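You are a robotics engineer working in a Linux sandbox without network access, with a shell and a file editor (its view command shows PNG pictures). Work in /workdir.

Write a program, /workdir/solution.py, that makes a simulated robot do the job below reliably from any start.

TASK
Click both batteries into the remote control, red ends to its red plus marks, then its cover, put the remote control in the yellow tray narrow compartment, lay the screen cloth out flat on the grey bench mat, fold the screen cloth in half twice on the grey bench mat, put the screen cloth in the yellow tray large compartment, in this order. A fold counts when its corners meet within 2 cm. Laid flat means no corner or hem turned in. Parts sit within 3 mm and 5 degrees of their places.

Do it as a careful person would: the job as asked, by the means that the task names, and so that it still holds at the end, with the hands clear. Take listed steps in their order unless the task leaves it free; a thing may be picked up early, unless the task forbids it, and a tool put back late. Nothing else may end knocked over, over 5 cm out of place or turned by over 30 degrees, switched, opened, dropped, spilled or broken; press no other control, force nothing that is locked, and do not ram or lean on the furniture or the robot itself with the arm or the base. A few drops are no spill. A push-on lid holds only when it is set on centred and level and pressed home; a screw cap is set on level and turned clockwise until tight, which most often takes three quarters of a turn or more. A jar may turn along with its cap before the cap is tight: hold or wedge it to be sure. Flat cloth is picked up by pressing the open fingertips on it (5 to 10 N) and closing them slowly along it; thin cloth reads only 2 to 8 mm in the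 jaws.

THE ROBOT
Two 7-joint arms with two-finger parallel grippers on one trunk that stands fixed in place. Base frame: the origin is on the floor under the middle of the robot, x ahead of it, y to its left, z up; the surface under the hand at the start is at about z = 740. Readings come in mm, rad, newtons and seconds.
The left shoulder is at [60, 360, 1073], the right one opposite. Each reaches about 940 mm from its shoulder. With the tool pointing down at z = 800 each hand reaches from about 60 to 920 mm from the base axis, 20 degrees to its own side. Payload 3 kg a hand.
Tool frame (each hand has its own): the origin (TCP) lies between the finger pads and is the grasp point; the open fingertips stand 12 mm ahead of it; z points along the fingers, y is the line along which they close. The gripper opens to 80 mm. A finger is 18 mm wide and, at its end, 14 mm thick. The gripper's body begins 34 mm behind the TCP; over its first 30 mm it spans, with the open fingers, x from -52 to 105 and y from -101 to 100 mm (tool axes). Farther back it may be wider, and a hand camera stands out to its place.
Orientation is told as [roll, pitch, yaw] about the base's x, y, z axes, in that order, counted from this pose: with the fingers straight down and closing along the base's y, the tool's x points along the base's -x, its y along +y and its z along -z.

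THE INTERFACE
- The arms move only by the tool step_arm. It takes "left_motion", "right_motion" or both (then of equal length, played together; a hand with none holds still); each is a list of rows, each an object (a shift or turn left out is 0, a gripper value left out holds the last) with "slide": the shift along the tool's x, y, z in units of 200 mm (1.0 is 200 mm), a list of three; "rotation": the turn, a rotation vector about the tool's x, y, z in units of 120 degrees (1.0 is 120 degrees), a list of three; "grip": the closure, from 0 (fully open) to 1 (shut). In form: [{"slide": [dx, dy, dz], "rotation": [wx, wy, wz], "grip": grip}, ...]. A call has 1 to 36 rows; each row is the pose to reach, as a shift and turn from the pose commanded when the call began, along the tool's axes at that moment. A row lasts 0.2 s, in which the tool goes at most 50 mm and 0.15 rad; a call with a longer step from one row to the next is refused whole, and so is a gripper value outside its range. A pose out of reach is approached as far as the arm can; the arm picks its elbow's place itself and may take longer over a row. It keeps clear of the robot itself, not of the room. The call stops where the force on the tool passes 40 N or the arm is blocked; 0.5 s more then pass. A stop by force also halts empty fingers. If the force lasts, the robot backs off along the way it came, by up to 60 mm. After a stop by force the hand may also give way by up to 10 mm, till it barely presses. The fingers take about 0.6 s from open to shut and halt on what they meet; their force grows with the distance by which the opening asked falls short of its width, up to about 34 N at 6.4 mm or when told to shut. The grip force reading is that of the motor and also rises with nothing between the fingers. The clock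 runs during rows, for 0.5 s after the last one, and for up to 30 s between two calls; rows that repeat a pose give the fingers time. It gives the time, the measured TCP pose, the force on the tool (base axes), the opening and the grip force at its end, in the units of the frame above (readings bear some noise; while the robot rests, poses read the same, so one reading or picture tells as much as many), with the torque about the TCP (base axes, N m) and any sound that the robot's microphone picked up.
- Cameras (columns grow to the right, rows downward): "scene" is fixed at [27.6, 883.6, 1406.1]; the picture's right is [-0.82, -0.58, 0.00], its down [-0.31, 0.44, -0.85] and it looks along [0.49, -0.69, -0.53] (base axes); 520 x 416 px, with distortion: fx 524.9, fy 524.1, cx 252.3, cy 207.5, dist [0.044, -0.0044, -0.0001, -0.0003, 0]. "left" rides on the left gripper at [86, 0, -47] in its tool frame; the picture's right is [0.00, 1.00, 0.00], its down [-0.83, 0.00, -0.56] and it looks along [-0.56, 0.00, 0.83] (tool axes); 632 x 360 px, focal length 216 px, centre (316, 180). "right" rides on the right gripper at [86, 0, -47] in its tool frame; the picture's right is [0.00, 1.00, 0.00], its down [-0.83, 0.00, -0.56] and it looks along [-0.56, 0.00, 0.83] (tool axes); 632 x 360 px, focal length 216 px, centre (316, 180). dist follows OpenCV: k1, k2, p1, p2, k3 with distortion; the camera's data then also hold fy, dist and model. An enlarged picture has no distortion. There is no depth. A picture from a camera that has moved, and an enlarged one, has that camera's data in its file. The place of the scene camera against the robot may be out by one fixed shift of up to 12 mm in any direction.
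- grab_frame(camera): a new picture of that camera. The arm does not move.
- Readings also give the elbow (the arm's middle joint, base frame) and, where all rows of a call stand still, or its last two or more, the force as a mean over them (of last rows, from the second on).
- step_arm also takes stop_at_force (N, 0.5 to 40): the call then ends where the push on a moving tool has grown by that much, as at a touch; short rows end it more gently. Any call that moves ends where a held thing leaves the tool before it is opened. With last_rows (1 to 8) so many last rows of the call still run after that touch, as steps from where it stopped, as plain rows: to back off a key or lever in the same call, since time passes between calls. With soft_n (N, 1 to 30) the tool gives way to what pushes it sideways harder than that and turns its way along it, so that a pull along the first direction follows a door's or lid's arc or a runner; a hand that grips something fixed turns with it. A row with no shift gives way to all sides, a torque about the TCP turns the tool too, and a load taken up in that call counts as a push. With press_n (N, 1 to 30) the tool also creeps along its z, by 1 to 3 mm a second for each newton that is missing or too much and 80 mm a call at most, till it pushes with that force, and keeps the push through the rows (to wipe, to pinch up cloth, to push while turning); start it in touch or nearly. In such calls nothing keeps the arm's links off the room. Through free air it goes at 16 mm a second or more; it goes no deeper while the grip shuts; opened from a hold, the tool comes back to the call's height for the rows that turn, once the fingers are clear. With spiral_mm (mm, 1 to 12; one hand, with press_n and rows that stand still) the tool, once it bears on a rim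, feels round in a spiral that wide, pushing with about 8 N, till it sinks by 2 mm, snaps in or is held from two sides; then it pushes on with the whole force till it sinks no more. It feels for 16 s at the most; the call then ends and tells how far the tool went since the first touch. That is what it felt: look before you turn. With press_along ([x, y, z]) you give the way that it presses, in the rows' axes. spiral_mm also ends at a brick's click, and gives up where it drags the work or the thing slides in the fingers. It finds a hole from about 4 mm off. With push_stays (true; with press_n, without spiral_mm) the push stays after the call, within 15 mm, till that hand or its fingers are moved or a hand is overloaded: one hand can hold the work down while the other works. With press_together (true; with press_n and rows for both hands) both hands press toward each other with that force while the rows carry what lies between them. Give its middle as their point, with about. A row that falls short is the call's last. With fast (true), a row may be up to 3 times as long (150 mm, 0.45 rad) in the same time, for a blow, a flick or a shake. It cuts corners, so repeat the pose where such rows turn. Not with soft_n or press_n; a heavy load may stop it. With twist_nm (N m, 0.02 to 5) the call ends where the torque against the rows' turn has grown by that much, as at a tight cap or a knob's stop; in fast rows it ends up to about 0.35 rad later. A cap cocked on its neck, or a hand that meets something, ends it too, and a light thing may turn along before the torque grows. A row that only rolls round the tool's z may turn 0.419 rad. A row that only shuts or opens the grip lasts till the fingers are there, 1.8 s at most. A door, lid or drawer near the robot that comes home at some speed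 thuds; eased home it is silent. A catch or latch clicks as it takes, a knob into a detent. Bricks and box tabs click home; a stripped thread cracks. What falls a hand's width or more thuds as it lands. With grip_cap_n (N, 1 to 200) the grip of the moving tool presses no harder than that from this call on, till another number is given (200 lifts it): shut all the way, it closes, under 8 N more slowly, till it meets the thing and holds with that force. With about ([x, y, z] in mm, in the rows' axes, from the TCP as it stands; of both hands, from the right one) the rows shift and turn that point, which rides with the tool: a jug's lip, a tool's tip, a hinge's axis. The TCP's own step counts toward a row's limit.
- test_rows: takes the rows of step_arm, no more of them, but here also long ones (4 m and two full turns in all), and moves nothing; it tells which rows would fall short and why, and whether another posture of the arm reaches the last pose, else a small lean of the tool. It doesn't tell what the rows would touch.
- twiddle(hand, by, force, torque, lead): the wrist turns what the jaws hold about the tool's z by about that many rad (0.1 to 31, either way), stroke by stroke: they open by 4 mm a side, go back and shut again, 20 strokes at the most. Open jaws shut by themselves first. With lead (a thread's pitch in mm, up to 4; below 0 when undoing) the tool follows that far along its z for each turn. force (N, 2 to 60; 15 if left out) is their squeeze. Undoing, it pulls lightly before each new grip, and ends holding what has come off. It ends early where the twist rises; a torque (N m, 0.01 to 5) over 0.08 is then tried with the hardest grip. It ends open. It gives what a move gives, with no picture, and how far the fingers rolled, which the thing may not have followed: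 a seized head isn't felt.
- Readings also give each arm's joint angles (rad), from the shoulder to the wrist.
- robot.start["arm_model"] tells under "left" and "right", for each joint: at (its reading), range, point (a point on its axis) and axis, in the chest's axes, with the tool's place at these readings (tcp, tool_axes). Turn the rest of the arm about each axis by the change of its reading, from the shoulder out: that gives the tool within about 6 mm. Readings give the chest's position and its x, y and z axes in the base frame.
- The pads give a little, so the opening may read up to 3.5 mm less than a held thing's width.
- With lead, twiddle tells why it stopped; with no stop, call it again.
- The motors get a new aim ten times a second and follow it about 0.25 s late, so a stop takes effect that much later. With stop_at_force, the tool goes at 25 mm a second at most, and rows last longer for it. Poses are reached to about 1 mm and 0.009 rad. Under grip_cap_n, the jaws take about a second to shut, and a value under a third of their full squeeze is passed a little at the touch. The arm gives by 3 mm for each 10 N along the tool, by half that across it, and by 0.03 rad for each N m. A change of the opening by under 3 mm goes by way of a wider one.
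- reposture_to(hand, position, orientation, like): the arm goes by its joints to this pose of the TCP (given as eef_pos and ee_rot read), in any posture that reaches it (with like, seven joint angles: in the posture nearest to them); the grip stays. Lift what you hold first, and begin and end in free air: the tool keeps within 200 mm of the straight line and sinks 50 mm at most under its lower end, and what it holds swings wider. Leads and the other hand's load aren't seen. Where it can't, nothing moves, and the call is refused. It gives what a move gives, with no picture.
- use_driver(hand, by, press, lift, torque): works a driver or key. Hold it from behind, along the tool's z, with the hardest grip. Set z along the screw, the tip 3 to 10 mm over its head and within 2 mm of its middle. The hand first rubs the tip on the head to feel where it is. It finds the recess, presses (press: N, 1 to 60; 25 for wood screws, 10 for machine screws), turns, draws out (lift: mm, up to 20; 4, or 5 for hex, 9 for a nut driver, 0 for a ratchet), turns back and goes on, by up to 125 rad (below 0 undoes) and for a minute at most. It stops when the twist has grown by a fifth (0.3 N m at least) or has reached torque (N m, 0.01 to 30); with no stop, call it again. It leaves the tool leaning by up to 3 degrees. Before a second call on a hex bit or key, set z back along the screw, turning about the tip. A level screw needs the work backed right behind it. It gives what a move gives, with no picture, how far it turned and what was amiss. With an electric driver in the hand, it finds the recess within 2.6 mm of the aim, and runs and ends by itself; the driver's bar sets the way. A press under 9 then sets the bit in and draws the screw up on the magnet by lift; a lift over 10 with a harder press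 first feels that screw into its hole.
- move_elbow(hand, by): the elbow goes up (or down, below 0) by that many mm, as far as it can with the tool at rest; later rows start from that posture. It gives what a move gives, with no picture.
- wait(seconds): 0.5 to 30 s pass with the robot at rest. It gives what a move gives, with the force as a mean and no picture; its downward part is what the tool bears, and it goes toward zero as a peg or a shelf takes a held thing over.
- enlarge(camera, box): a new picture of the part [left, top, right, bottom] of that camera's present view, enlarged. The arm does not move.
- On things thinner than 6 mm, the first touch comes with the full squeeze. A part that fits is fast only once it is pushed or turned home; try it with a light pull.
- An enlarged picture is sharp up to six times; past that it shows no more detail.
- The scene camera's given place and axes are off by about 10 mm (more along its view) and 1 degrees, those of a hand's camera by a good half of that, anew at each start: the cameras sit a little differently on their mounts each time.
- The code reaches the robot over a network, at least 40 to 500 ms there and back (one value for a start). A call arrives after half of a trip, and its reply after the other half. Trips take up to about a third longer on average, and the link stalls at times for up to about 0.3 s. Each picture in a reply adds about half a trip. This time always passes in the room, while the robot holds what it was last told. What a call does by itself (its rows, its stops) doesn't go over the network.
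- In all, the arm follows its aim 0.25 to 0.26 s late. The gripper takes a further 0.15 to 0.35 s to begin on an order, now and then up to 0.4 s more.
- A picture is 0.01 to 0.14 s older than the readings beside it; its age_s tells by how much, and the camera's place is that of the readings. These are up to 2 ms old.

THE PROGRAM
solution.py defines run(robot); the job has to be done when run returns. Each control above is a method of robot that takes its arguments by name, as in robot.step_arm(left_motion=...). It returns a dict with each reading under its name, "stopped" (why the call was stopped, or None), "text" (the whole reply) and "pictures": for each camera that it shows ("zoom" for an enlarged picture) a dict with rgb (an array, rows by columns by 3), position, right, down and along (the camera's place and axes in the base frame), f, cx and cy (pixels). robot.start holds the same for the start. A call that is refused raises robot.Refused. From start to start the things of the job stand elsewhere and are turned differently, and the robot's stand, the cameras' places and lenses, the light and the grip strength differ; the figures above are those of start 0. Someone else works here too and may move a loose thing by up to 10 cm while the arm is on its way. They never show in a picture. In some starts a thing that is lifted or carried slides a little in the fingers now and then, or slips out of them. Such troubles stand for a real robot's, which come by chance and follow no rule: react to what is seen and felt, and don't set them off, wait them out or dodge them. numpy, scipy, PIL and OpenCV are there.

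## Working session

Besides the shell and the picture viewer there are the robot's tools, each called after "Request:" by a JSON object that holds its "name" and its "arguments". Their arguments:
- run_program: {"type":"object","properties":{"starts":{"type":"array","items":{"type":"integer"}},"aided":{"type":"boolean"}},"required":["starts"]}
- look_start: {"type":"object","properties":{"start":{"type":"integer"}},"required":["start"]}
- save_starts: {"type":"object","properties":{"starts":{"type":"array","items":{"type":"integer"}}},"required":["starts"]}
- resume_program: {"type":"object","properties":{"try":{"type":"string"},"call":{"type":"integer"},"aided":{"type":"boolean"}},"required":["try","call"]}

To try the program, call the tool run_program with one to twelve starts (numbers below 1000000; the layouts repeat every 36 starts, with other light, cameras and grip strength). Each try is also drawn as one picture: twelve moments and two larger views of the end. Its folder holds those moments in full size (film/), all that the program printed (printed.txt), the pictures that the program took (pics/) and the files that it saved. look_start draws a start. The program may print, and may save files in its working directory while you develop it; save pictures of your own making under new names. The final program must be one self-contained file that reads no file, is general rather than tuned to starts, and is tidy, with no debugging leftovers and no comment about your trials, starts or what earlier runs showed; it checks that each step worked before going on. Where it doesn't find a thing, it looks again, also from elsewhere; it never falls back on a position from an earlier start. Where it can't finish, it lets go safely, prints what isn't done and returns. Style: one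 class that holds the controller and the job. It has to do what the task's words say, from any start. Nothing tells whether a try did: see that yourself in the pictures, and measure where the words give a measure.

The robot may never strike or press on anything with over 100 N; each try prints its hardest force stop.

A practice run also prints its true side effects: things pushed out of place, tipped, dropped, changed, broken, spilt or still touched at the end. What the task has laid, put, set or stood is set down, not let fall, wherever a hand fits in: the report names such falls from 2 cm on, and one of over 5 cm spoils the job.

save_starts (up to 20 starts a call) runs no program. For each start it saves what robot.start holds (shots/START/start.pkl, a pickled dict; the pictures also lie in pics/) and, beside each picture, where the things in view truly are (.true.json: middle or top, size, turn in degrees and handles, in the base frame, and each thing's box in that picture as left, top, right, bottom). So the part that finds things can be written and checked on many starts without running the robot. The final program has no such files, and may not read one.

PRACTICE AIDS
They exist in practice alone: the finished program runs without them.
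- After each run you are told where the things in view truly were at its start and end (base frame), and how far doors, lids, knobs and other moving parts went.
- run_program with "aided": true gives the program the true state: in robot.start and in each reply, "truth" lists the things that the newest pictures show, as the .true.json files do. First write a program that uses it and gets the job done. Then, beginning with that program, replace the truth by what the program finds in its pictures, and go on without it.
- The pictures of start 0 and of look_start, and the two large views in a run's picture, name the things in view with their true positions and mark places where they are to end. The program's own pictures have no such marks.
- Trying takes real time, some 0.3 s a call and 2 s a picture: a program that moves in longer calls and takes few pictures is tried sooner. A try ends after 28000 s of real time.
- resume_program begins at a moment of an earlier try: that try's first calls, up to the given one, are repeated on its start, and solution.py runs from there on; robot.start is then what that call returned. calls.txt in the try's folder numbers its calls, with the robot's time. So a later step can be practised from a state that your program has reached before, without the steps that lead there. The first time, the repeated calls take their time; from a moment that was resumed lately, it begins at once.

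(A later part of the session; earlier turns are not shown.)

```bash
cd /workdir && ls && wc -l src/*.py dev/*.py && ls runs | tail -30
```

```text
__pycache__
dev
pics
runs
shots
solution.py
src
start0
v
var
   174 src/a_head.py
   197 src/b_motion.py
   174 src/c_see.py
   241 src/d_remote.py
   183 src/e_cloth.py
    27 dev/ba0.py
    36 dev/ba1.py
    22 dev/ba2.py
    61 dev/base.py
    43 dev/cl.py
    27 dev/cx.py
    17 dev/d1.py
    31 dev/e1.py
    13 dev/e10.py
    17 dev/e11.py
    17 dev/e12.py
    18 dev/e13.py
    16 dev/e14.py
    19 dev/e15.py
    17 dev/e16.py
    27 dev/e2.py
    12 dev/e3.py
    24 dev/e4.py
    22 dev/e5.py
    17 dev/e6.py
    13 dev/e7.py
    16 dev/e8.py
    19 dev/e9.py
     4 dev/k1.py
    28 dev/kk.py
    31 dev/lay.py
    18 dev/ld.py
    78 dev/mot.py
    12 dev/o1.py
     6 dev/o2.py
    25 dev/o3.py
    24 dev/o4.py
    12 dev/o5.py
    16 dev/o6.py
     9 dev/o7.py
    10 dev/o8.py
     7 dev/o9.py
    22 dev/p1.py
     9 dev/p2.py
    14 dev/p3.py
    18 dev/plan.py
    14 dev/rec.py
    21 dev/s1.py
    21 dev/s2.py
    30 dev/s3.py
    20 dev/sheet.py
    13 dev/t1.py
    26 dev/t2.py
    10 dev/t3.py
    13 dev/t4.py
    26 dev/t5.py
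     6 dev/t6.py
    15 dev/tile.py
  2058 total
046_start391
046_start407
046_start431
047_start359
048_start359
049_start438
049_start449
049_start484
049_start487
049_start528
049_start531
049_start565
049_start575
049_start579
049_start607
049_start623
049_start647
050_start438
051_start664
051_start673
051_start711
051_start715
051_start723
051_start726
051_start767
051_start775
051_start809
051_start827
051_start852
051_start863
```

```bash
cd /workdir && cat src/e_cloth.py
```

```text
    # ---- the cloth ----

    def see_cloth(self, reach=215):
        """Looks at the cloth from above, till all of it is near the middle of the view."""
        elsewhere = [self.mat.centre + [0, shift] for shift in (0, -220, 220)]
        for _ in range(8):
            guess = self.cloth
            view = self.view_of("left", np.r_[guess.centre, TABLE], 1.85 * reach, reach, wrap(guess.yaw, 0, np.pi / 2))
            whole = self.find_cloth(view)
            if whole and np.linalg.norm(whole.centre - guess.centre) < 60:
                self.cloth = whole
                return whole
            reach = max(reach, 215)
            rough = whole or self.spot(view, "orange", TABLE)
            if not rough and not elsewhere:
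                break
            self.cloth = rough or box(elsewhere.pop(0), 0, TABLE)
        raise Unfinished("the cloth is not to be found")

    def cloth_site(self, board):
        """Where the flat cloth has the most room, and how much."""
        places = (self.mat.centre + grid(70, 300, 5)).reshape(-1, 2)
        square = wrap(self.tray.yaw, 0, np.pi / 2)
        best = []
        for yaw in np.radians(np.arange(-24, 25, 2)):
            site = box(places, yaw, TABLE, np.full(2, CLOTH_SIDE))
            corners = places[:, None] + turn(CORNERS * (CLOTH_SIDE / 2 - 15), yaw)
            spans = np.linalg.norm(corners - [SHOULDER[hand][:2] for hand in HANDS * 2], axis=-1)
            room = np.min([gap_between(site, self.tray), gap_between(site, board), margin_within(site, self.mat) + 10,
                           spans.min(1) - REACH[0] + 15, REACH[1] + 15 - spans.max(1)], 0)
            scores = np.minimum(room, 25) - 0.03 * np.linalg.norm(places - self.cloth.centre, axis=1) - 5 * abs(yaw - square)
            best.append((scores.max(), room[scores.argmax()], box(places[scores.argmax()], yaw, TABLE, site.size)))
        return max(best, key=lambda option: option[0])[1:]

    def side_by_side(self, places, z, yaw):
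        """Poses for the left and the right hand, with their cameras turned outward."""
        return {hand: pose(place, z, yaw + side * np.pi / 2) for hand, place, side in zip(HANDS, places, (-1, 1))}

    def drag(self, tools, ends):
        """Presses the shut fingertips on the cloth and draws them along to their ends."""
        self.travel({hand: raised(tool, 30) for hand, tool in tools.items()}, opening=0)
        self.move({hand: raised(tool, 3) for hand, tool in tools.items()}, step=12, stop_at_force=6)
        self.jaws(list(tools), [0] * 3, press_n=4)
        self.move({hand: np.r_[ends[hand], self.aim[hand][2:]] for hand in tools}, step=15, press_n=4)
        self.move({hand: raised(self.aim[hand], 50) for hand in tools})

    def lay_flat(self, site):
        goals = corners_of(site)
        for _ in range(8):
            cloth = self.see_cloth()
            tips = tips_of(cloth, site.yaw)
            tips = tips_of(cloth, angle_of(tips[:2].sum(0) - tips[2:].sum(0)))
            misses = np.linalg.norm(tips - goals, axis=1)
            print('  flat', round(cloth.area / CLOTH_SIDE ** 2, 3), cloth.size.round(1), misses.round(), self.robot.truth['screen cloth'][0]['lies_open'])
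            if cloth.area > V['flat'] * CLOTH_SIDE ** 2 and min(gap_between(cloth, thing) for thing in (self.tray, self.board)) > 0:
                return cloth
            outward = ((goals - tips) @ heading(site.yaw) * CORNERS[:, 0]).reshape(2, 2).sum(1)
            edge = slice(0, 2) if outward[0] > outward[1] else slice(2, 4)
            inward = (tips.mean(0) - tips) / np.linalg.norm(tips.mean(0) - tips, axis=1, keepdims=True)
            ends = site.centre + turn(CORNERS * (CLOTH_SIDE / 2 - V['slack']), site.yaw)
            self.drag(self.side_by_side((tips + 28 * inward)[edge], CLOTH_TOUCH, site.yaw), dict(zip(HANDS, ends[edge])))
            self.cloth = site
        raise Unfinished("the cloth does not lie flat")

    def press_on(self, tools, opening, force):
        """Presses the open fingertips on the cloth."""
        self.move({hand: raised(tool, 25) for hand, tool in tools.items()})
        self.move({hand: [raised(tool, 25), raised(tool, 15), raised(tool, 3)] for hand, tool in tools.items()}, step=12, opening=opening)
        self.jaws(list(tools), [opening] * 4, press_n=force, grip_cap_n=30)

    def shut(self, hands, force):
        """Shuts the nearly closed jaws on the pleat between them, and gives the hands that have got none."""
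        for attempt in range(3):
            if attempt:
                self.jaws(weak, [max(map(self.opening, weak)) + 7], press_n=force)
            self.jaws(weak if attempt else hands, [0] * 6, press_n=force)
            print('  pinch', *[f"{self.opening(hand)}/{self.reading[hand + '_grip_force']:.0f}" for hand in hands], *extra(self.reading))
            weak = [hand for hand in hands if self.reading[hand + "_grip_force"] < 15 and self.opening(hand) > 1.2]
            if not weak:
                break
        return [hand for hand in hands if self.opening(hand) <= 1.2]

    def pinch(self, tools, opening, k):
        """Gathers a pleat in each hand; a hand that gets none tries again, wider and harder. Tells whether all hold."""
        self.travel({hand: raised(tool, 35) for hand, tool in tools.items()}, opening=opening)
        for more in (0, 4, 8):
            width, force = opening + 2 * more, V['F' + k] + more
            self.press_on(tools, width, force)
            self.jaws(list(tools), np.arange(width - V['step'], 8, -V['step']), press_n=force)
            tools = {hand: tools[hand] for hand in self.shut(list(tools), force)}
            if not tools:
                return True
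        return False

    def fold(self, tools, opening, goal, way, k):
        """Lifts the cloth by two points of its fold line and lays it down along `way`, the line ending at the goal."""
        middle = np.mean([tool[:2] for tool in tools.values()], 0)

        def pair(place, z, stretch=V['stretch' + k]):
            return {hand: pose(place + (tool[:2] - middle) * stretch, z, tool[5]) for hand, tool in tools.items()}

        peek(self, k, 'before', way, middle)
        if self.pinch(tools, opening, k):
            peek(self, k, 'pinched', way, middle)
            self.move(pair(middle, 785, 1), step=15)
            peek(self, k, 'low', way, middle)
            self.move(pair(middle, 840), step=30)
            for back, z, step in V['lay' + k]:
                self.move(pair(goal - back * way, z), step=step)
                peek(self, k, z, way, middle)
            print('  laid', [self.opening(hand) for hand in tools], extra(self.reading))
        self.jaws(list(tools), [40, 40])
        self.move({hand: raised(self.aim[hand], 80) for hand in tools})

    def first_fold(self, cloth):
        yaw = wrap(cloth.yaw, 0, np.pi / 2)
        tips = tips_of(cloth, yaw)
        far, near = tips[:2].mean(0), tips[2:].mean(0)
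        yaw, middle = angle_of(far - near), (far + near) / 2
        way = heading(yaw + np.pi / 2)
        middle = middle + V['bias1'] * way
        tools = {hand: pose(middle + side * (CLOTH_SIDE / 2 - V['inset']) * heading(yaw), CLOTH_TOUCH, yaw)
                 for hand, side in zip(HANDS, (1, -1))}
        self.fold(tools, V['W1'], middle + 75 * way, way, '1')

    def bare_margin(self, cloth, hem, yaw):
        """How far the lower layer sticks out at this point of its hem: the upper layer's edge casts a shadow."""
        view = self.picture("left", np.r_[hem + 20 * heading(yaw + np.pi / 2), cloth.z], 70)
        band = hem + turn(grid(40, 30, 0.5) + [0, 30], yaw)
        inside = cv2.erode(np.uint8(coloured(view, "orange")), np.ones((5, 5)))
        shades = self.sample(view, np.where(inside, view.tones.brightness, np.nan), band, cloth.z)
        rises = np.nan_to_num(shades[4:] / shades[:-4] - 1).mean(1)
        print('  rise', rises.max().round(3), 1 + rises.argmax() / 2, np.sort(rises)[-12].round(3))
        return 1 + rises.argmax() / 2 if rises.max() > 0.015 else 0.0

    def second_fold(self, cloth):
        tips = tips_of(cloth, wrap(cloth.yaw, 0, np.pi))
        yaw, middle = angle_of(tips[1] - tips[3]), (tips[1] + tips[3]) / 2
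        along, across = heading(yaw), heading(yaw + np.pi / 2)
        middle = middle + V['bias2'] * along
        spine, hem = (edge_of(cloth, middle + 80 * across, yaw + side * np.pi / 2) for side in (1, -1))
        margin = self.bare_margin(cloth, hem, yaw)
        print('  margin', margin, 'middle width', np.linalg.norm(spine - hem).round(1))
        tools = self.side_by_side([spine - V['spine'] * across, hem + min(margin - 11.5, 8) * across], CLOTH_TOUCH, yaw)
        self.fold(tools, V['W2'], (tools["left"] + tools["right"])[:2] / 2 + 75 * along, along, '2')

    def stow_cloth(self, cloth):
        hand, yaw = "left", wrap(cloth.yaw, 0, np.pi / 2)
        spine = edge_of(cloth, cloth.centre, yaw)
        if V['carry'] == 'scoop':
            openings = np.r_[np.linspace(V['W3'], 14, 7), 8]
            path = []
            for width in openings:
                tool = pose(spine + (V['out'] - V['W3']) * heading(yaw), TABLE, yaw - np.pi / 2, 0, -3.5 / (max(width, 30) + 14))
                axes = axes_of(tool)
                path.append(tool - np.r_[(axes @ [0, -width / 2, TIP])[:2], (axes @ [0, width / 2 + 14, TIP])[2], 0, 0, 0])
            self.travel({hand: raised(path[0], 35)}, opening=openings[0])
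            self.press_on({hand: path[0]}, openings[0], V['F3'])
            sunk = self.aim[hand][2] - path[0][2]
            self.play({hand: [raised(tool, sunk) for tool in path[1:-1]]}, openings[1:-1], press_n=V['F3'])
            held, twist, rest = not self.shut([hand], V['F3']), -np.pi / 2, 100 - V['W3']
        else:
            path = [pose(spine - V['in3'] * heading(yaw), CLOTH_TOUCH + 2, yaw)]
            held, twist, rest = self.pinch({hand: path[0]}, V['W3'], '3'), 0, 82 - V['in3']
        peek(self, '3', 'pinched', heading(yaw), cloth.centre)
        if held:
            goal = self.in_tray(LARGE)
            goal.yaw = wrap(self.tray.yaw, 0, np.pi / 2)
            way = heading(goal.yaw + np.pi / 2)
            goal.yaw += twist + np.pi / 2
            arm = path[-1][:2] + 8 * heading(yaw) - cloth.centre
            self.move({hand: pose(cloth.centre + arm, 780, yaw + twist)}, step=10)
            self.move({hand: [pose(cloth.centre + turn(arm, swing) * (1 + 0.3 * swing), 780 + V['rise'] * swing, yaw + twist + swing)
                              for swing in np.linspace(0, np.pi / 2, 13)[1:]]})
            peek(self, '3', 'turned', heading(yaw + np.pi / 2), cloth.centre)
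            self.move({hand: pose(self.aim[hand][:2] + 20 * way, V['lift'], yaw + twist + np.pi / 2)}, step=12)
            self.move({hand: [pose(goal.centre - back * way, V['lift'], goal.yaw) for back in (150, 30)]}, step=18)
            peek(self, '3', 'rim', way, goal.centre)
            self.move({hand: [pose(goal.centre + (rest - 26) * way, 805, goal.yaw), pose(goal.centre + rest * way, 763, goal.yaw)]}, step=15)
            peek(self, '3', 'laid', way, goal.centre)
            self.play({hand: [self.aim[hand] + np.r_[way * (width - 8) / 2 * (twist != 0), 0, 0, 0, 0] for width in (20, 32, 44, 44)]}, [20, 32, 44, 44])
        self.let_go(hand, 44)
```

```bash
cd /workdir && cat src/a_head.py src/b_motion.py
```

```text
"""Fits batteries and cover to a remote control, folds a screen cloth, and puts both in the tray.

Lengths are in mm and angles in rad. A pose is [x, y, z, roll, pitch, yaw] in the base frame.
"""
from types import SimpleNamespace

import cv2
import numpy as np
from scipy.ndimage import map_coordinates
from scipy.optimize import least_squares
from scipy.spatial.transform import Rotation

HANDS = ("left", "right")
SHOULDER = {"left": np.array([60.0, 360.0, 1073.0]), "right": np.array([60.0, -360.0, 1073.0])}
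YAW_MIDDLE = {"left": -0.785, "right": 0.785}  # middle of the wrist's range, from the arm's heading
YAW_SPAN = 2.86
TOOL_DOWN = np.diag([-1.0, 1.0, -1.0])
CAMERA_PLACE = np.array([85.6, 0.0, -47.0])
CAMERA_AXES = np.array([[0.0, 1.0, 0.0], [-0.8277, 0.0, -0.5612], [-0.5612, 0.0, 0.8277]]).T
CAMERA_SIZE = np.array([632, 360])
CAMERA_FOCAL = 215.9
NADIR = 0.596  # the pitch at which a hand's camera looks straight down
TIP = 12.0  # from the grasp point to the fingertips
GIVE = 0.3  # mm for each newton along the tool
TABLE = 740.0
CLEAR = 830.0  # a height of the grasp point from which the fingers clear everything on the mat
PARK = {"left": [430.0, 430.0, 1000.0, 0, 0, 0], "right": [430.0, -430.0, 1000.0, 0, 0, 0]}
REACH = (300.0, 785.0)  # from the shoulder, with the fingers down

COLOURS = {"red": (-20, 12, 0.35), "orange": (13, 33, 0.45), "yellow": (36, 56, 0.45), "blue": (218, 255, 0.3)}
MAT_SIZE = np.array([448.0, 899.0])
BOARD_SIZE = np.array([210.0, 156.0])
BOARD_TOP = TABLE + 8
REMOTE_SIZE = np.array([175.0, 46.0, 27.0])
LABEL_SIZE = np.array([50.0, 22.0])
LABEL_PLACE = np.array([39.5, 0.0])
PLUS_PLACES = np.array([[-6.2, 10.1], [-6.2, -7.7]])
BAY = np.array([-51.0, 0.2])
SLOTS = BAY + np.array([[0.2, 8.8], [0.2, -8.8]])
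SEATED = 16.0  # height of a seated battery's axis over the remote's underside
COVER_SIZE = np.array([63.4, 44.4, 18.0])
BATTERY_SIZE = np.array([49.5, 13.3])
BATTERY_RADIUS = 7.0
TRAY_SIZE = np.array([310.0, 215.0])
TRAY_RIM = TABLE + 25
TRAY_FLOOR = TABLE + 4
NARROW, DIVIDER, LARGE = 109.0, 65.0, -44.0  # along the tray, from its middle
CLOTH_SIDE = 320.0
CLOTH_TOUCH = TABLE + TIP + 2  # height of the grasp point with the fingertips on the cloth
CORNERS = np.array([[1, 1], [1, -1], [-1, 1], [-1, -1]])  # far left, far right, near left, near right


def heading(angle):
    return np.array([np.cos(angle), np.sin(angle)])


def angle_of(vector):
    return float(np.arctan2(vector[1], vector[0]))


def wrap(angle, about=0.0, period=2 * np.pi):
    return (angle - about + period / 2) % period - period / 2 + about


def turn(points, angle):
    return np.asarray(points, float) @ np.array([heading(angle), heading(angle + np.pi / 2)])


def pose(xy, z, yaw=0.0, pitch=0.0, roll=0.0):
    return np.array([xy[0], xy[1], z, roll, pitch, yaw], float)


def axes_of(tool):
    return Rotation.from_euler("xyz", tool[3:]).as_matrix() @ TOOL_DOWN


def raised(tool, by):
    return tool + [0, 0, by, 0, 0, 0]


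def grid(half_x, half_y, step):
    return np.dstack(np.meshgrid(np.arange(-half_x, half_x + step / 2, step), np.arange(-half_y, half_y + step / 2, step)))


def tones_of(rgb):
    """Hue in degrees, saturation, brightness and redness, with the picture's greys made neutral."""
    some = rgb[::4, ::4].reshape(-1, 3) + 1.0
    greys = some[(some.min(1) > 0.7 * some.max(1)) & (some.max(1) > 80) & (some.max(1) < 240)]
    white = np.median(greys / greys.mean(1, keepdims=True), 0) if len(greys) > 200 else 1.0
    balanced = np.float32(rgb / (128 * white))
    hue, saturation, brightness = cv2.split(cv2.cvtColor(balanced, cv2.COLOR_RGB2HSV))
    return SimpleNamespace(hue=wrap(hue, 150, 360), saturation=saturation, brightness=brightness,
                           redness=np.maximum(balanced[..., 0] - balanced[..., 1:].max(-1) - 0.05, 0))


def coloured(view, colour):
    low, high, least = COLOURS[colour]
    tones = view.tones
    return (tones.hue > low) & (tones.hue < high) & (tones.saturation > least) & (tones.brightness > 0.15)


def rim_of(size, step):
    """Points round a rectangle, and the outward way at each."""
    points, normals = [], []
    for quarter in range(4):
        out, along = np.roll(size, quarter) / 2
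        spread = np.linspace(-0.96 * along, 0.96 * along, int(2 * along / step) + 1)
        points += list(turn(np.c_[np.full_like(spread, out), spread], quarter * np.pi / 2))
        normals += [heading(quarter * np.pi / 2)] * len(spread)
    return np.array(points), np.array(normals)


def box(centre, yaw, z, size=None):
    return SimpleNamespace(centre=np.array(centre, float)[..., :2], yaw=yaw, z=z, size=size)


def gap_to(thing, points):
    """How far the points lie outside the thing's rectangle; below zero inside it."""
    over = np.abs(turn(points - thing.centre, -thing.yaw)) - thing.size / 2
    return np.linalg.norm(np.maximum(over, 0), axis=-1) + np.minimum(over.max(-1), 0)


def corners_of(thing):
    return thing.centre + turn(CORNERS * thing.size / 2, thing.yaw)


def gap_between(thing, other):
    """How far two rectangles are apart at the least; the first may have many centres."""
    gaps = []
    for angle in (thing.yaw, thing.yaw + np.pi / 2, other.yaw, other.yaw + np.pi / 2):
        spans = [np.abs(heading(angle - each.yaw)) @ each.size / 2 for each in (thing, other)]
        gaps.append(np.abs((thing.centre - other.centre) @ heading(angle)) - sum(spans))
    return np.max(gaps, 0)


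def margin_within(thing, other):
    """How far a rectangle, which may have many centres, lies inside another."""
    span = np.abs(turn(CORNERS * thing.size / 2, thing.yaw - other.yaw)).max(0)
    return (other.size / 2 - span - np.abs(turn(thing.centre - other.centre, -other.yaw))).min(-1)


def tips_of(patch, yaw):
    """The outline's outermost points along the diagonals of a square with that yaw."""
    return patch.outline[(turn(CORNERS, yaw) @ patch.outline.T).argmax(1)].astype(float)


def edge_of(patch, start, angle):
    """Where the line from `start` at that angle leaves the outline."""
    along, across = turn(patch.outline - start, -angle).T
    near = np.abs(across) < 9
    return start + heading(angle) * np.median(along[near & (along > along[near].max() - 8)])


def box_round(outline):
    """The rectangle whose sides fit the outline best; its yaw is that of its length."""
    centre, size, degrees = cv2.minAreaRect(np.float32(outline))
    half = np.array(sorted(size, reverse=True)) / 2
    yaw = np.radians(degrees) + np.pi / 2 * (size[0] < size[1])
    for limit in (0.25, 0.12, 0.06):
        local = turn(outline - centre, -yaw)
        side = (np.abs(local) - half).argmax(1)
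        out, along = np.take_along_axis(local, np.c_[side, 1 - side], 1).T
        near = (np.abs(np.abs(out) - half[side]) < 0.5 + limit * half[1]) & (np.abs(along) < 0.9 * half[1 - side])
        terms = np.c_[side == 0, side == 1, np.sign(out) * (side == 0), np.sign(out) * (side == 1), along * (2 * side - 1)]
        gaps = out - np.sign(out) * half[side]
        change = np.linalg.solve(terms[near].T @ terms[near] + 1e-3 * np.eye(5), terms[near].T @ gaps[near])
        centre, half, yaw = centre + turn(change[:2], yaw), half + change[2:4], yaw + change[4]
    return SimpleNamespace(centre=centre, size=2 * half, yaw=yaw, outline=outline, area=cv2.contourArea(np.float32(outline)))


class Unfinished(Exception):
    """A step of the job could not be done."""


class Job:
    """The controller and the job."""

    def __init__(self, robot):
        self.robot = robot
        self.reading = robot.start
        self.aim = {}
        for hand in HANDS:
            self.aim[hand] = np.r_[self.reading[hand + "_eef_pos"], self.reading[hand + "_ee_rot"]]
            self.aim[hand][5] = self.wrist_yaw(hand, self.aim[hand], self.aim[hand][5])
        self.lens = {hand: np.zeros(6) for hand in HANDS}
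        self.heard = ""
        self.mat = self.tray = self.board = self.remote = self.battery = self.cover = self.cloth = None

    # ---- moving ----

    @staticmethod
    def arm_heading(hand, xy):
        return angle_of(np.asarray(xy[:2]) - SHOULDER[hand][:2])

    def wrist_yaw(self, hand, xy, yaw, period=2 * np.pi):
        """The yaw, give or take whole periods, that is nearest the middle of the wrist's range."""
        return wrap(yaw, self.arm_heading(hand, xy) + YAW_MIDDLE[hand], period)

    def measured(self, hand):
        tool = np.r_[self.reading[hand + "_eef_pos"], self.reading[hand + "_ee_rot"]]
        tool[5] = wrap(tool[5], self.aim[hand][5])
        return tool

    def opening(self, hand):
        return self.reading[hand + "_opening"]

    def play(self, paths, openings=None, **options):
        """Runs each hand through its poses, a row each. Tells whether the last row was reached."""
        count = len(next(iter(paths.values())))
        done = 0
        while done < count:
            end = min(count, done + 36)
            while end > done + 1 and any(np.abs(path[end - 1] - self.aim[hand])[3:].sum() > 2.0
                                         for hand, path in paths.items()):
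                end -= 1
            motions = {}
            for hand, path in paths.items():
                axes = axes_of(self.aim[hand])
                rows = motions[hand + "_motion"] = []
                for index in range(done, end):
                    spin = Rotation.from_matrix(axes.T @ axes_of(path[index])).as_rotvec()
                    rows.append({"slide": list(axes.T @ (path[index] - self.aim[hand])[:3] / 200),
                                 "rotation": list(spin / np.radians(120))})
                    if openings is not None:
                        rows[-1]["grip"] = 1 - float(np.broadcast_to(openings, count)[index]) / 80
            self.reading = self.robot.step_arm(**motions, **options)
            self.heard += self.reading["text"].partition("heard:")[2].partition("\n")[0]
            strayed = self.reading["stopped"] or "out of reach" in self.reading["text"] or "press_n" in options
            for hand, path in paths.items():
                self.aim[hand] = np.array(path[end - 1])
                if strayed:
                    self.aim[hand] = self.measured(hand)
                if "press_n" in options and not self.reading["stopped"]:
                    self.aim[hand][2] -= GIVE * self.reading[hand + "_wrist_force"][2]
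            gaps = np.array([self.aim[hand] - path[end - 1] for hand, path in paths.items()])
            if "press_n" in options:
                gaps[:, 2] = 0
            if self.reading["stopped"] or (np.abs(gaps) > [4, 4, 4, 0.06, 0.06, 0.06]).any():
                return False
            done = end
        return True

    def move(self, targets, step=45.0, opening=None, **options):
        """Moves the hands in straight lines through their one or more target poses."""
        targets = {hand: np.atleast_2d(way) for hand, way in targets.items()}
        paths = {hand: [self.aim[hand]] for hand in targets}
        for index in range(len(next(iter(targets.values())))):
            legs = [way[index] - paths[hand][-1] for hand, way in targets.items()]
            rows = max(max(np.linalg.norm(leg[:3]) / step, np.abs(leg[3:]).sum() / 0.145, 1) for leg in legs)
            for hand, way in targets.items():
                paths[hand] += list(np.linspace(paths[hand][-1], way[index], int(np.ceil(rows)) + 1)[1:])
        return self.play({hand: path[1:] for hand, path in paths.items()}, opening, **options)

    def jaws(self, hands, openings, **options):
        """Takes the jaws through these openings with the hands at rest."""
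        openings = np.atleast_1d(openings)
        return self.play({hand: [self.aim[hand]] * len(openings) for hand in hands}, openings, **options)

    def travel(self, targets, opening=None, height=CLEAR):
        """Takes the hands up, across and down to their targets, and an idle hand out of the way."""
        idle = {hand: np.array(PARK[hand]) for hand in HANDS if hand not in targets}
        idle = {hand: park for hand, park in idle.items() if np.abs(park - self.aim[hand]).max() > 5}
        for group, width in ((idle, None), (targets, opening)):
            if not group:
                continue
            lifts = {hand: max(0, height - self.aim[hand][2]) for hand in group}
            if max(lifts.values()) > 1:
                self.move({hand: raised(self.aim[hand], lift) for hand, lift in lifts.items()})
            reached = self.move({hand: [raised(tool, max(0, height - tool[2])), tool] for hand, tool in group.items()},
                                opening=width)
        return reached

    def reach_margin(self, hand, places):
        spans = np.linalg.norm(np.atleast_2d(places)[:, :2] - SHOULDER[hand][:2], axis=1)
        return min(spans.min() - REACH[0], REACH[1] - spans.max())

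    def hand_for(self, place):
        """The hand to look at a place: the right one, unless the place is on the left or out of its reach."""
        return "right" if place[1] < 30 and self.reach_margin("right", place) > -60 else "left"

    def wrist_margin(self, hand, xy, yaw):
        return YAW_SPAN - abs(wrap(yaw - self.arm_heading(hand, xy) - YAW_MIDDLE[hand]))

    # ---- seeing ----

    @staticmethod
    def viewpoint(target, distance, yaw, pitch=NADIR):
        """The tool pose that puts the target in the middle of the hand's picture."""
        tool = pose(target, target[2], yaw, pitch)
        tool[:3] -= axes_of(tool) @ (CAMERA_AXES[:, 2] * distance + CAMERA_PLACE)
        return tool

    def camera(self, view, lens=None):
        """Place and axes of the camera that took the view."""
        lens = self.lens[view.hand] if lens is None else lens
        axes = axes_of(view.tool)
        mount = CAMERA_AXES @ Rotation.from_rotvec(lens[3:] / 200).as_matrix()
        return view.tool[:3] + axes @ (CAMERA_PLACE + lens[:3]), axes @ mount

    def project(self, view, points, lens=None):
        place, axes = self.camera(view, lens)
        seen = (np.asarray(points, float) - place) @ axes
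        return seen[..., :2] / np.maximum(seen[..., 2:], 1) * view.focal + view.centre

    def picture(self, hand, target=None, reach=None):
        """A view of all that the hand's camera sees, or an enlarged one of `reach` mm around the target."""
        view = SimpleNamespace(hand=hand, tool=self.measured(hand), focal=CAMERA_FOCAL, centre=CAMERA_SIZE / 2)
        if target is None:
            shot = self.robot.grab_frame(camera=hand)["pictures"][hand]
        else:
            place, axes = self.camera(view)
            half = np.clip(reach * view.focal / ((target - place) @ axes[:, 2]), 30, 178) * CAMERA_SIZE / CAMERA_SIZE[1]
            middle = np.clip(self.project(view, target), half, CAMERA_SIZE - half)
            box = [int(edge) for edge in (*(middle - half), *(middle + half))]
            shot = self.robot.enlarge(camera=hand, box=box)["pictures"]["zoom"]
        axes = np.array([shot["right"], shot["down"], shot["along"]]).T @ CAMERA_AXES.T
        view.tool = np.r_[shot["position"] - axes @ CAMERA_PLACE, Rotation.from_matrix(axes @ TOOL_DOWN).as_euler("xyz")]
        view.rgb = np.asarray(shot["rgb"], np.uint8)
        view.focal, view.centre = shot["f"], np.array([shot["cx"], shot["cy"]]) - 0.5
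        view.tones = tones_of(view.rgb)
        return view

    def rays(self, view, pixels, lens=None):
        place, axes = self.camera(view, lens)
        flat = (np.asarray(pixels, float) - view.centre) / view.focal
        ways = flat @ axes[:, :2].T + axes[:, 2]
        return place, ways / np.linalg.norm(ways, axis=-1, keepdims=True)

    def locate(self, view, pixels, z):
        """Where the pixels lie on the level plane at height z."""
        place, ways = self.rays(view, pixels)
        return (place + ways * (z - place[2]) / ways[..., 2:])[..., :2]

    def triangulate(self, views, pixels, seen, lens):
        """The points seen at pixels[view, point], and each view's misses, in mm at 200 mm from the camera."""
        places, ways = map(np.array, zip(*(self.rays(view, row, lens) for view, row in zip(views, pixels))))
        across = (np.eye(3) - ways[..., :, None] * ways[..., None, :]) * seen[..., None, None]
        points = np.linalg.solve(across.sum(0) + 1e-9 * np.eye(3),
                                 np.einsum("vpij,vj->pi", across, places)[..., None])[..., 0]
        misses = [(self.project(view, points, lens) - row) * 200 / view.focal for view, row in zip(views, pixels)]
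        return points, misses * seen[..., None]

    def fit_lens(self, views):
        """The camera's errors of mounting, from details matched between the views."""
        sift = cv2.SIFT_create(contrastThreshold=0.008, enable_precise_upscale=True)
        found = [sift.detectAndCompute(cv2.cvtColor(view.rgb, cv2.COLOR_RGB2GRAY), None) for view in views]
        if min(len(spots) for spots, _ in found) < 10:
            return None
        pixels = np.zeros((len(views), len(found[0][0]), 2))
        seen = np.zeros(pixels.shape[:2], bool)
        for index, (spots, looks) in enumerate(found):
            for best, second in cv2.BFMatcher().knnMatch(found[0][1], looks, k=2):
                if best.distance < 0.75 * second.distance:
                    pixels[index, best.queryIdx] = spots[best.trainIdx].pt
                    seen[index, best.queryIdx] = True
        lens = np.zeros(6)
        for limit in (9.0, 3.0, 1.0, 0.4):
            used = seen.copy()
            for index in range(1, len(views)):
                pair = [0, index]
                points, misses = self.triangulate([views[0], views[index]], pixels[pair], seen[pair], lens)
                used[index] &= (np.linalg.norm(misses[0], axis=-1) < limit) & (np.abs(points[:, 2] - 765) < 60)
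            used &= np.linalg.norm(self.triangulate(views, pixels, used, lens)[1], axis=-1).max(0) < 1.5 * limit
            if used[1:].sum(1).min() < 6:
                return None
            tracks = used.sum(0) > 1
            lens = least_squares(
                lambda guess: np.r_[self.triangulate(views, pixels[:, tracks], used[:, tracks], guess)[1].ravel(),
                                    0.03 * guess], lens, loss="soft_l1", f_scale=limit / 4).x
        self.debug = used.sum(1), self.triangulate(views, pixels[:, tracks], used[:, tracks], lens)[1][used[:, tracks]].std().round(3)
        return lens
```

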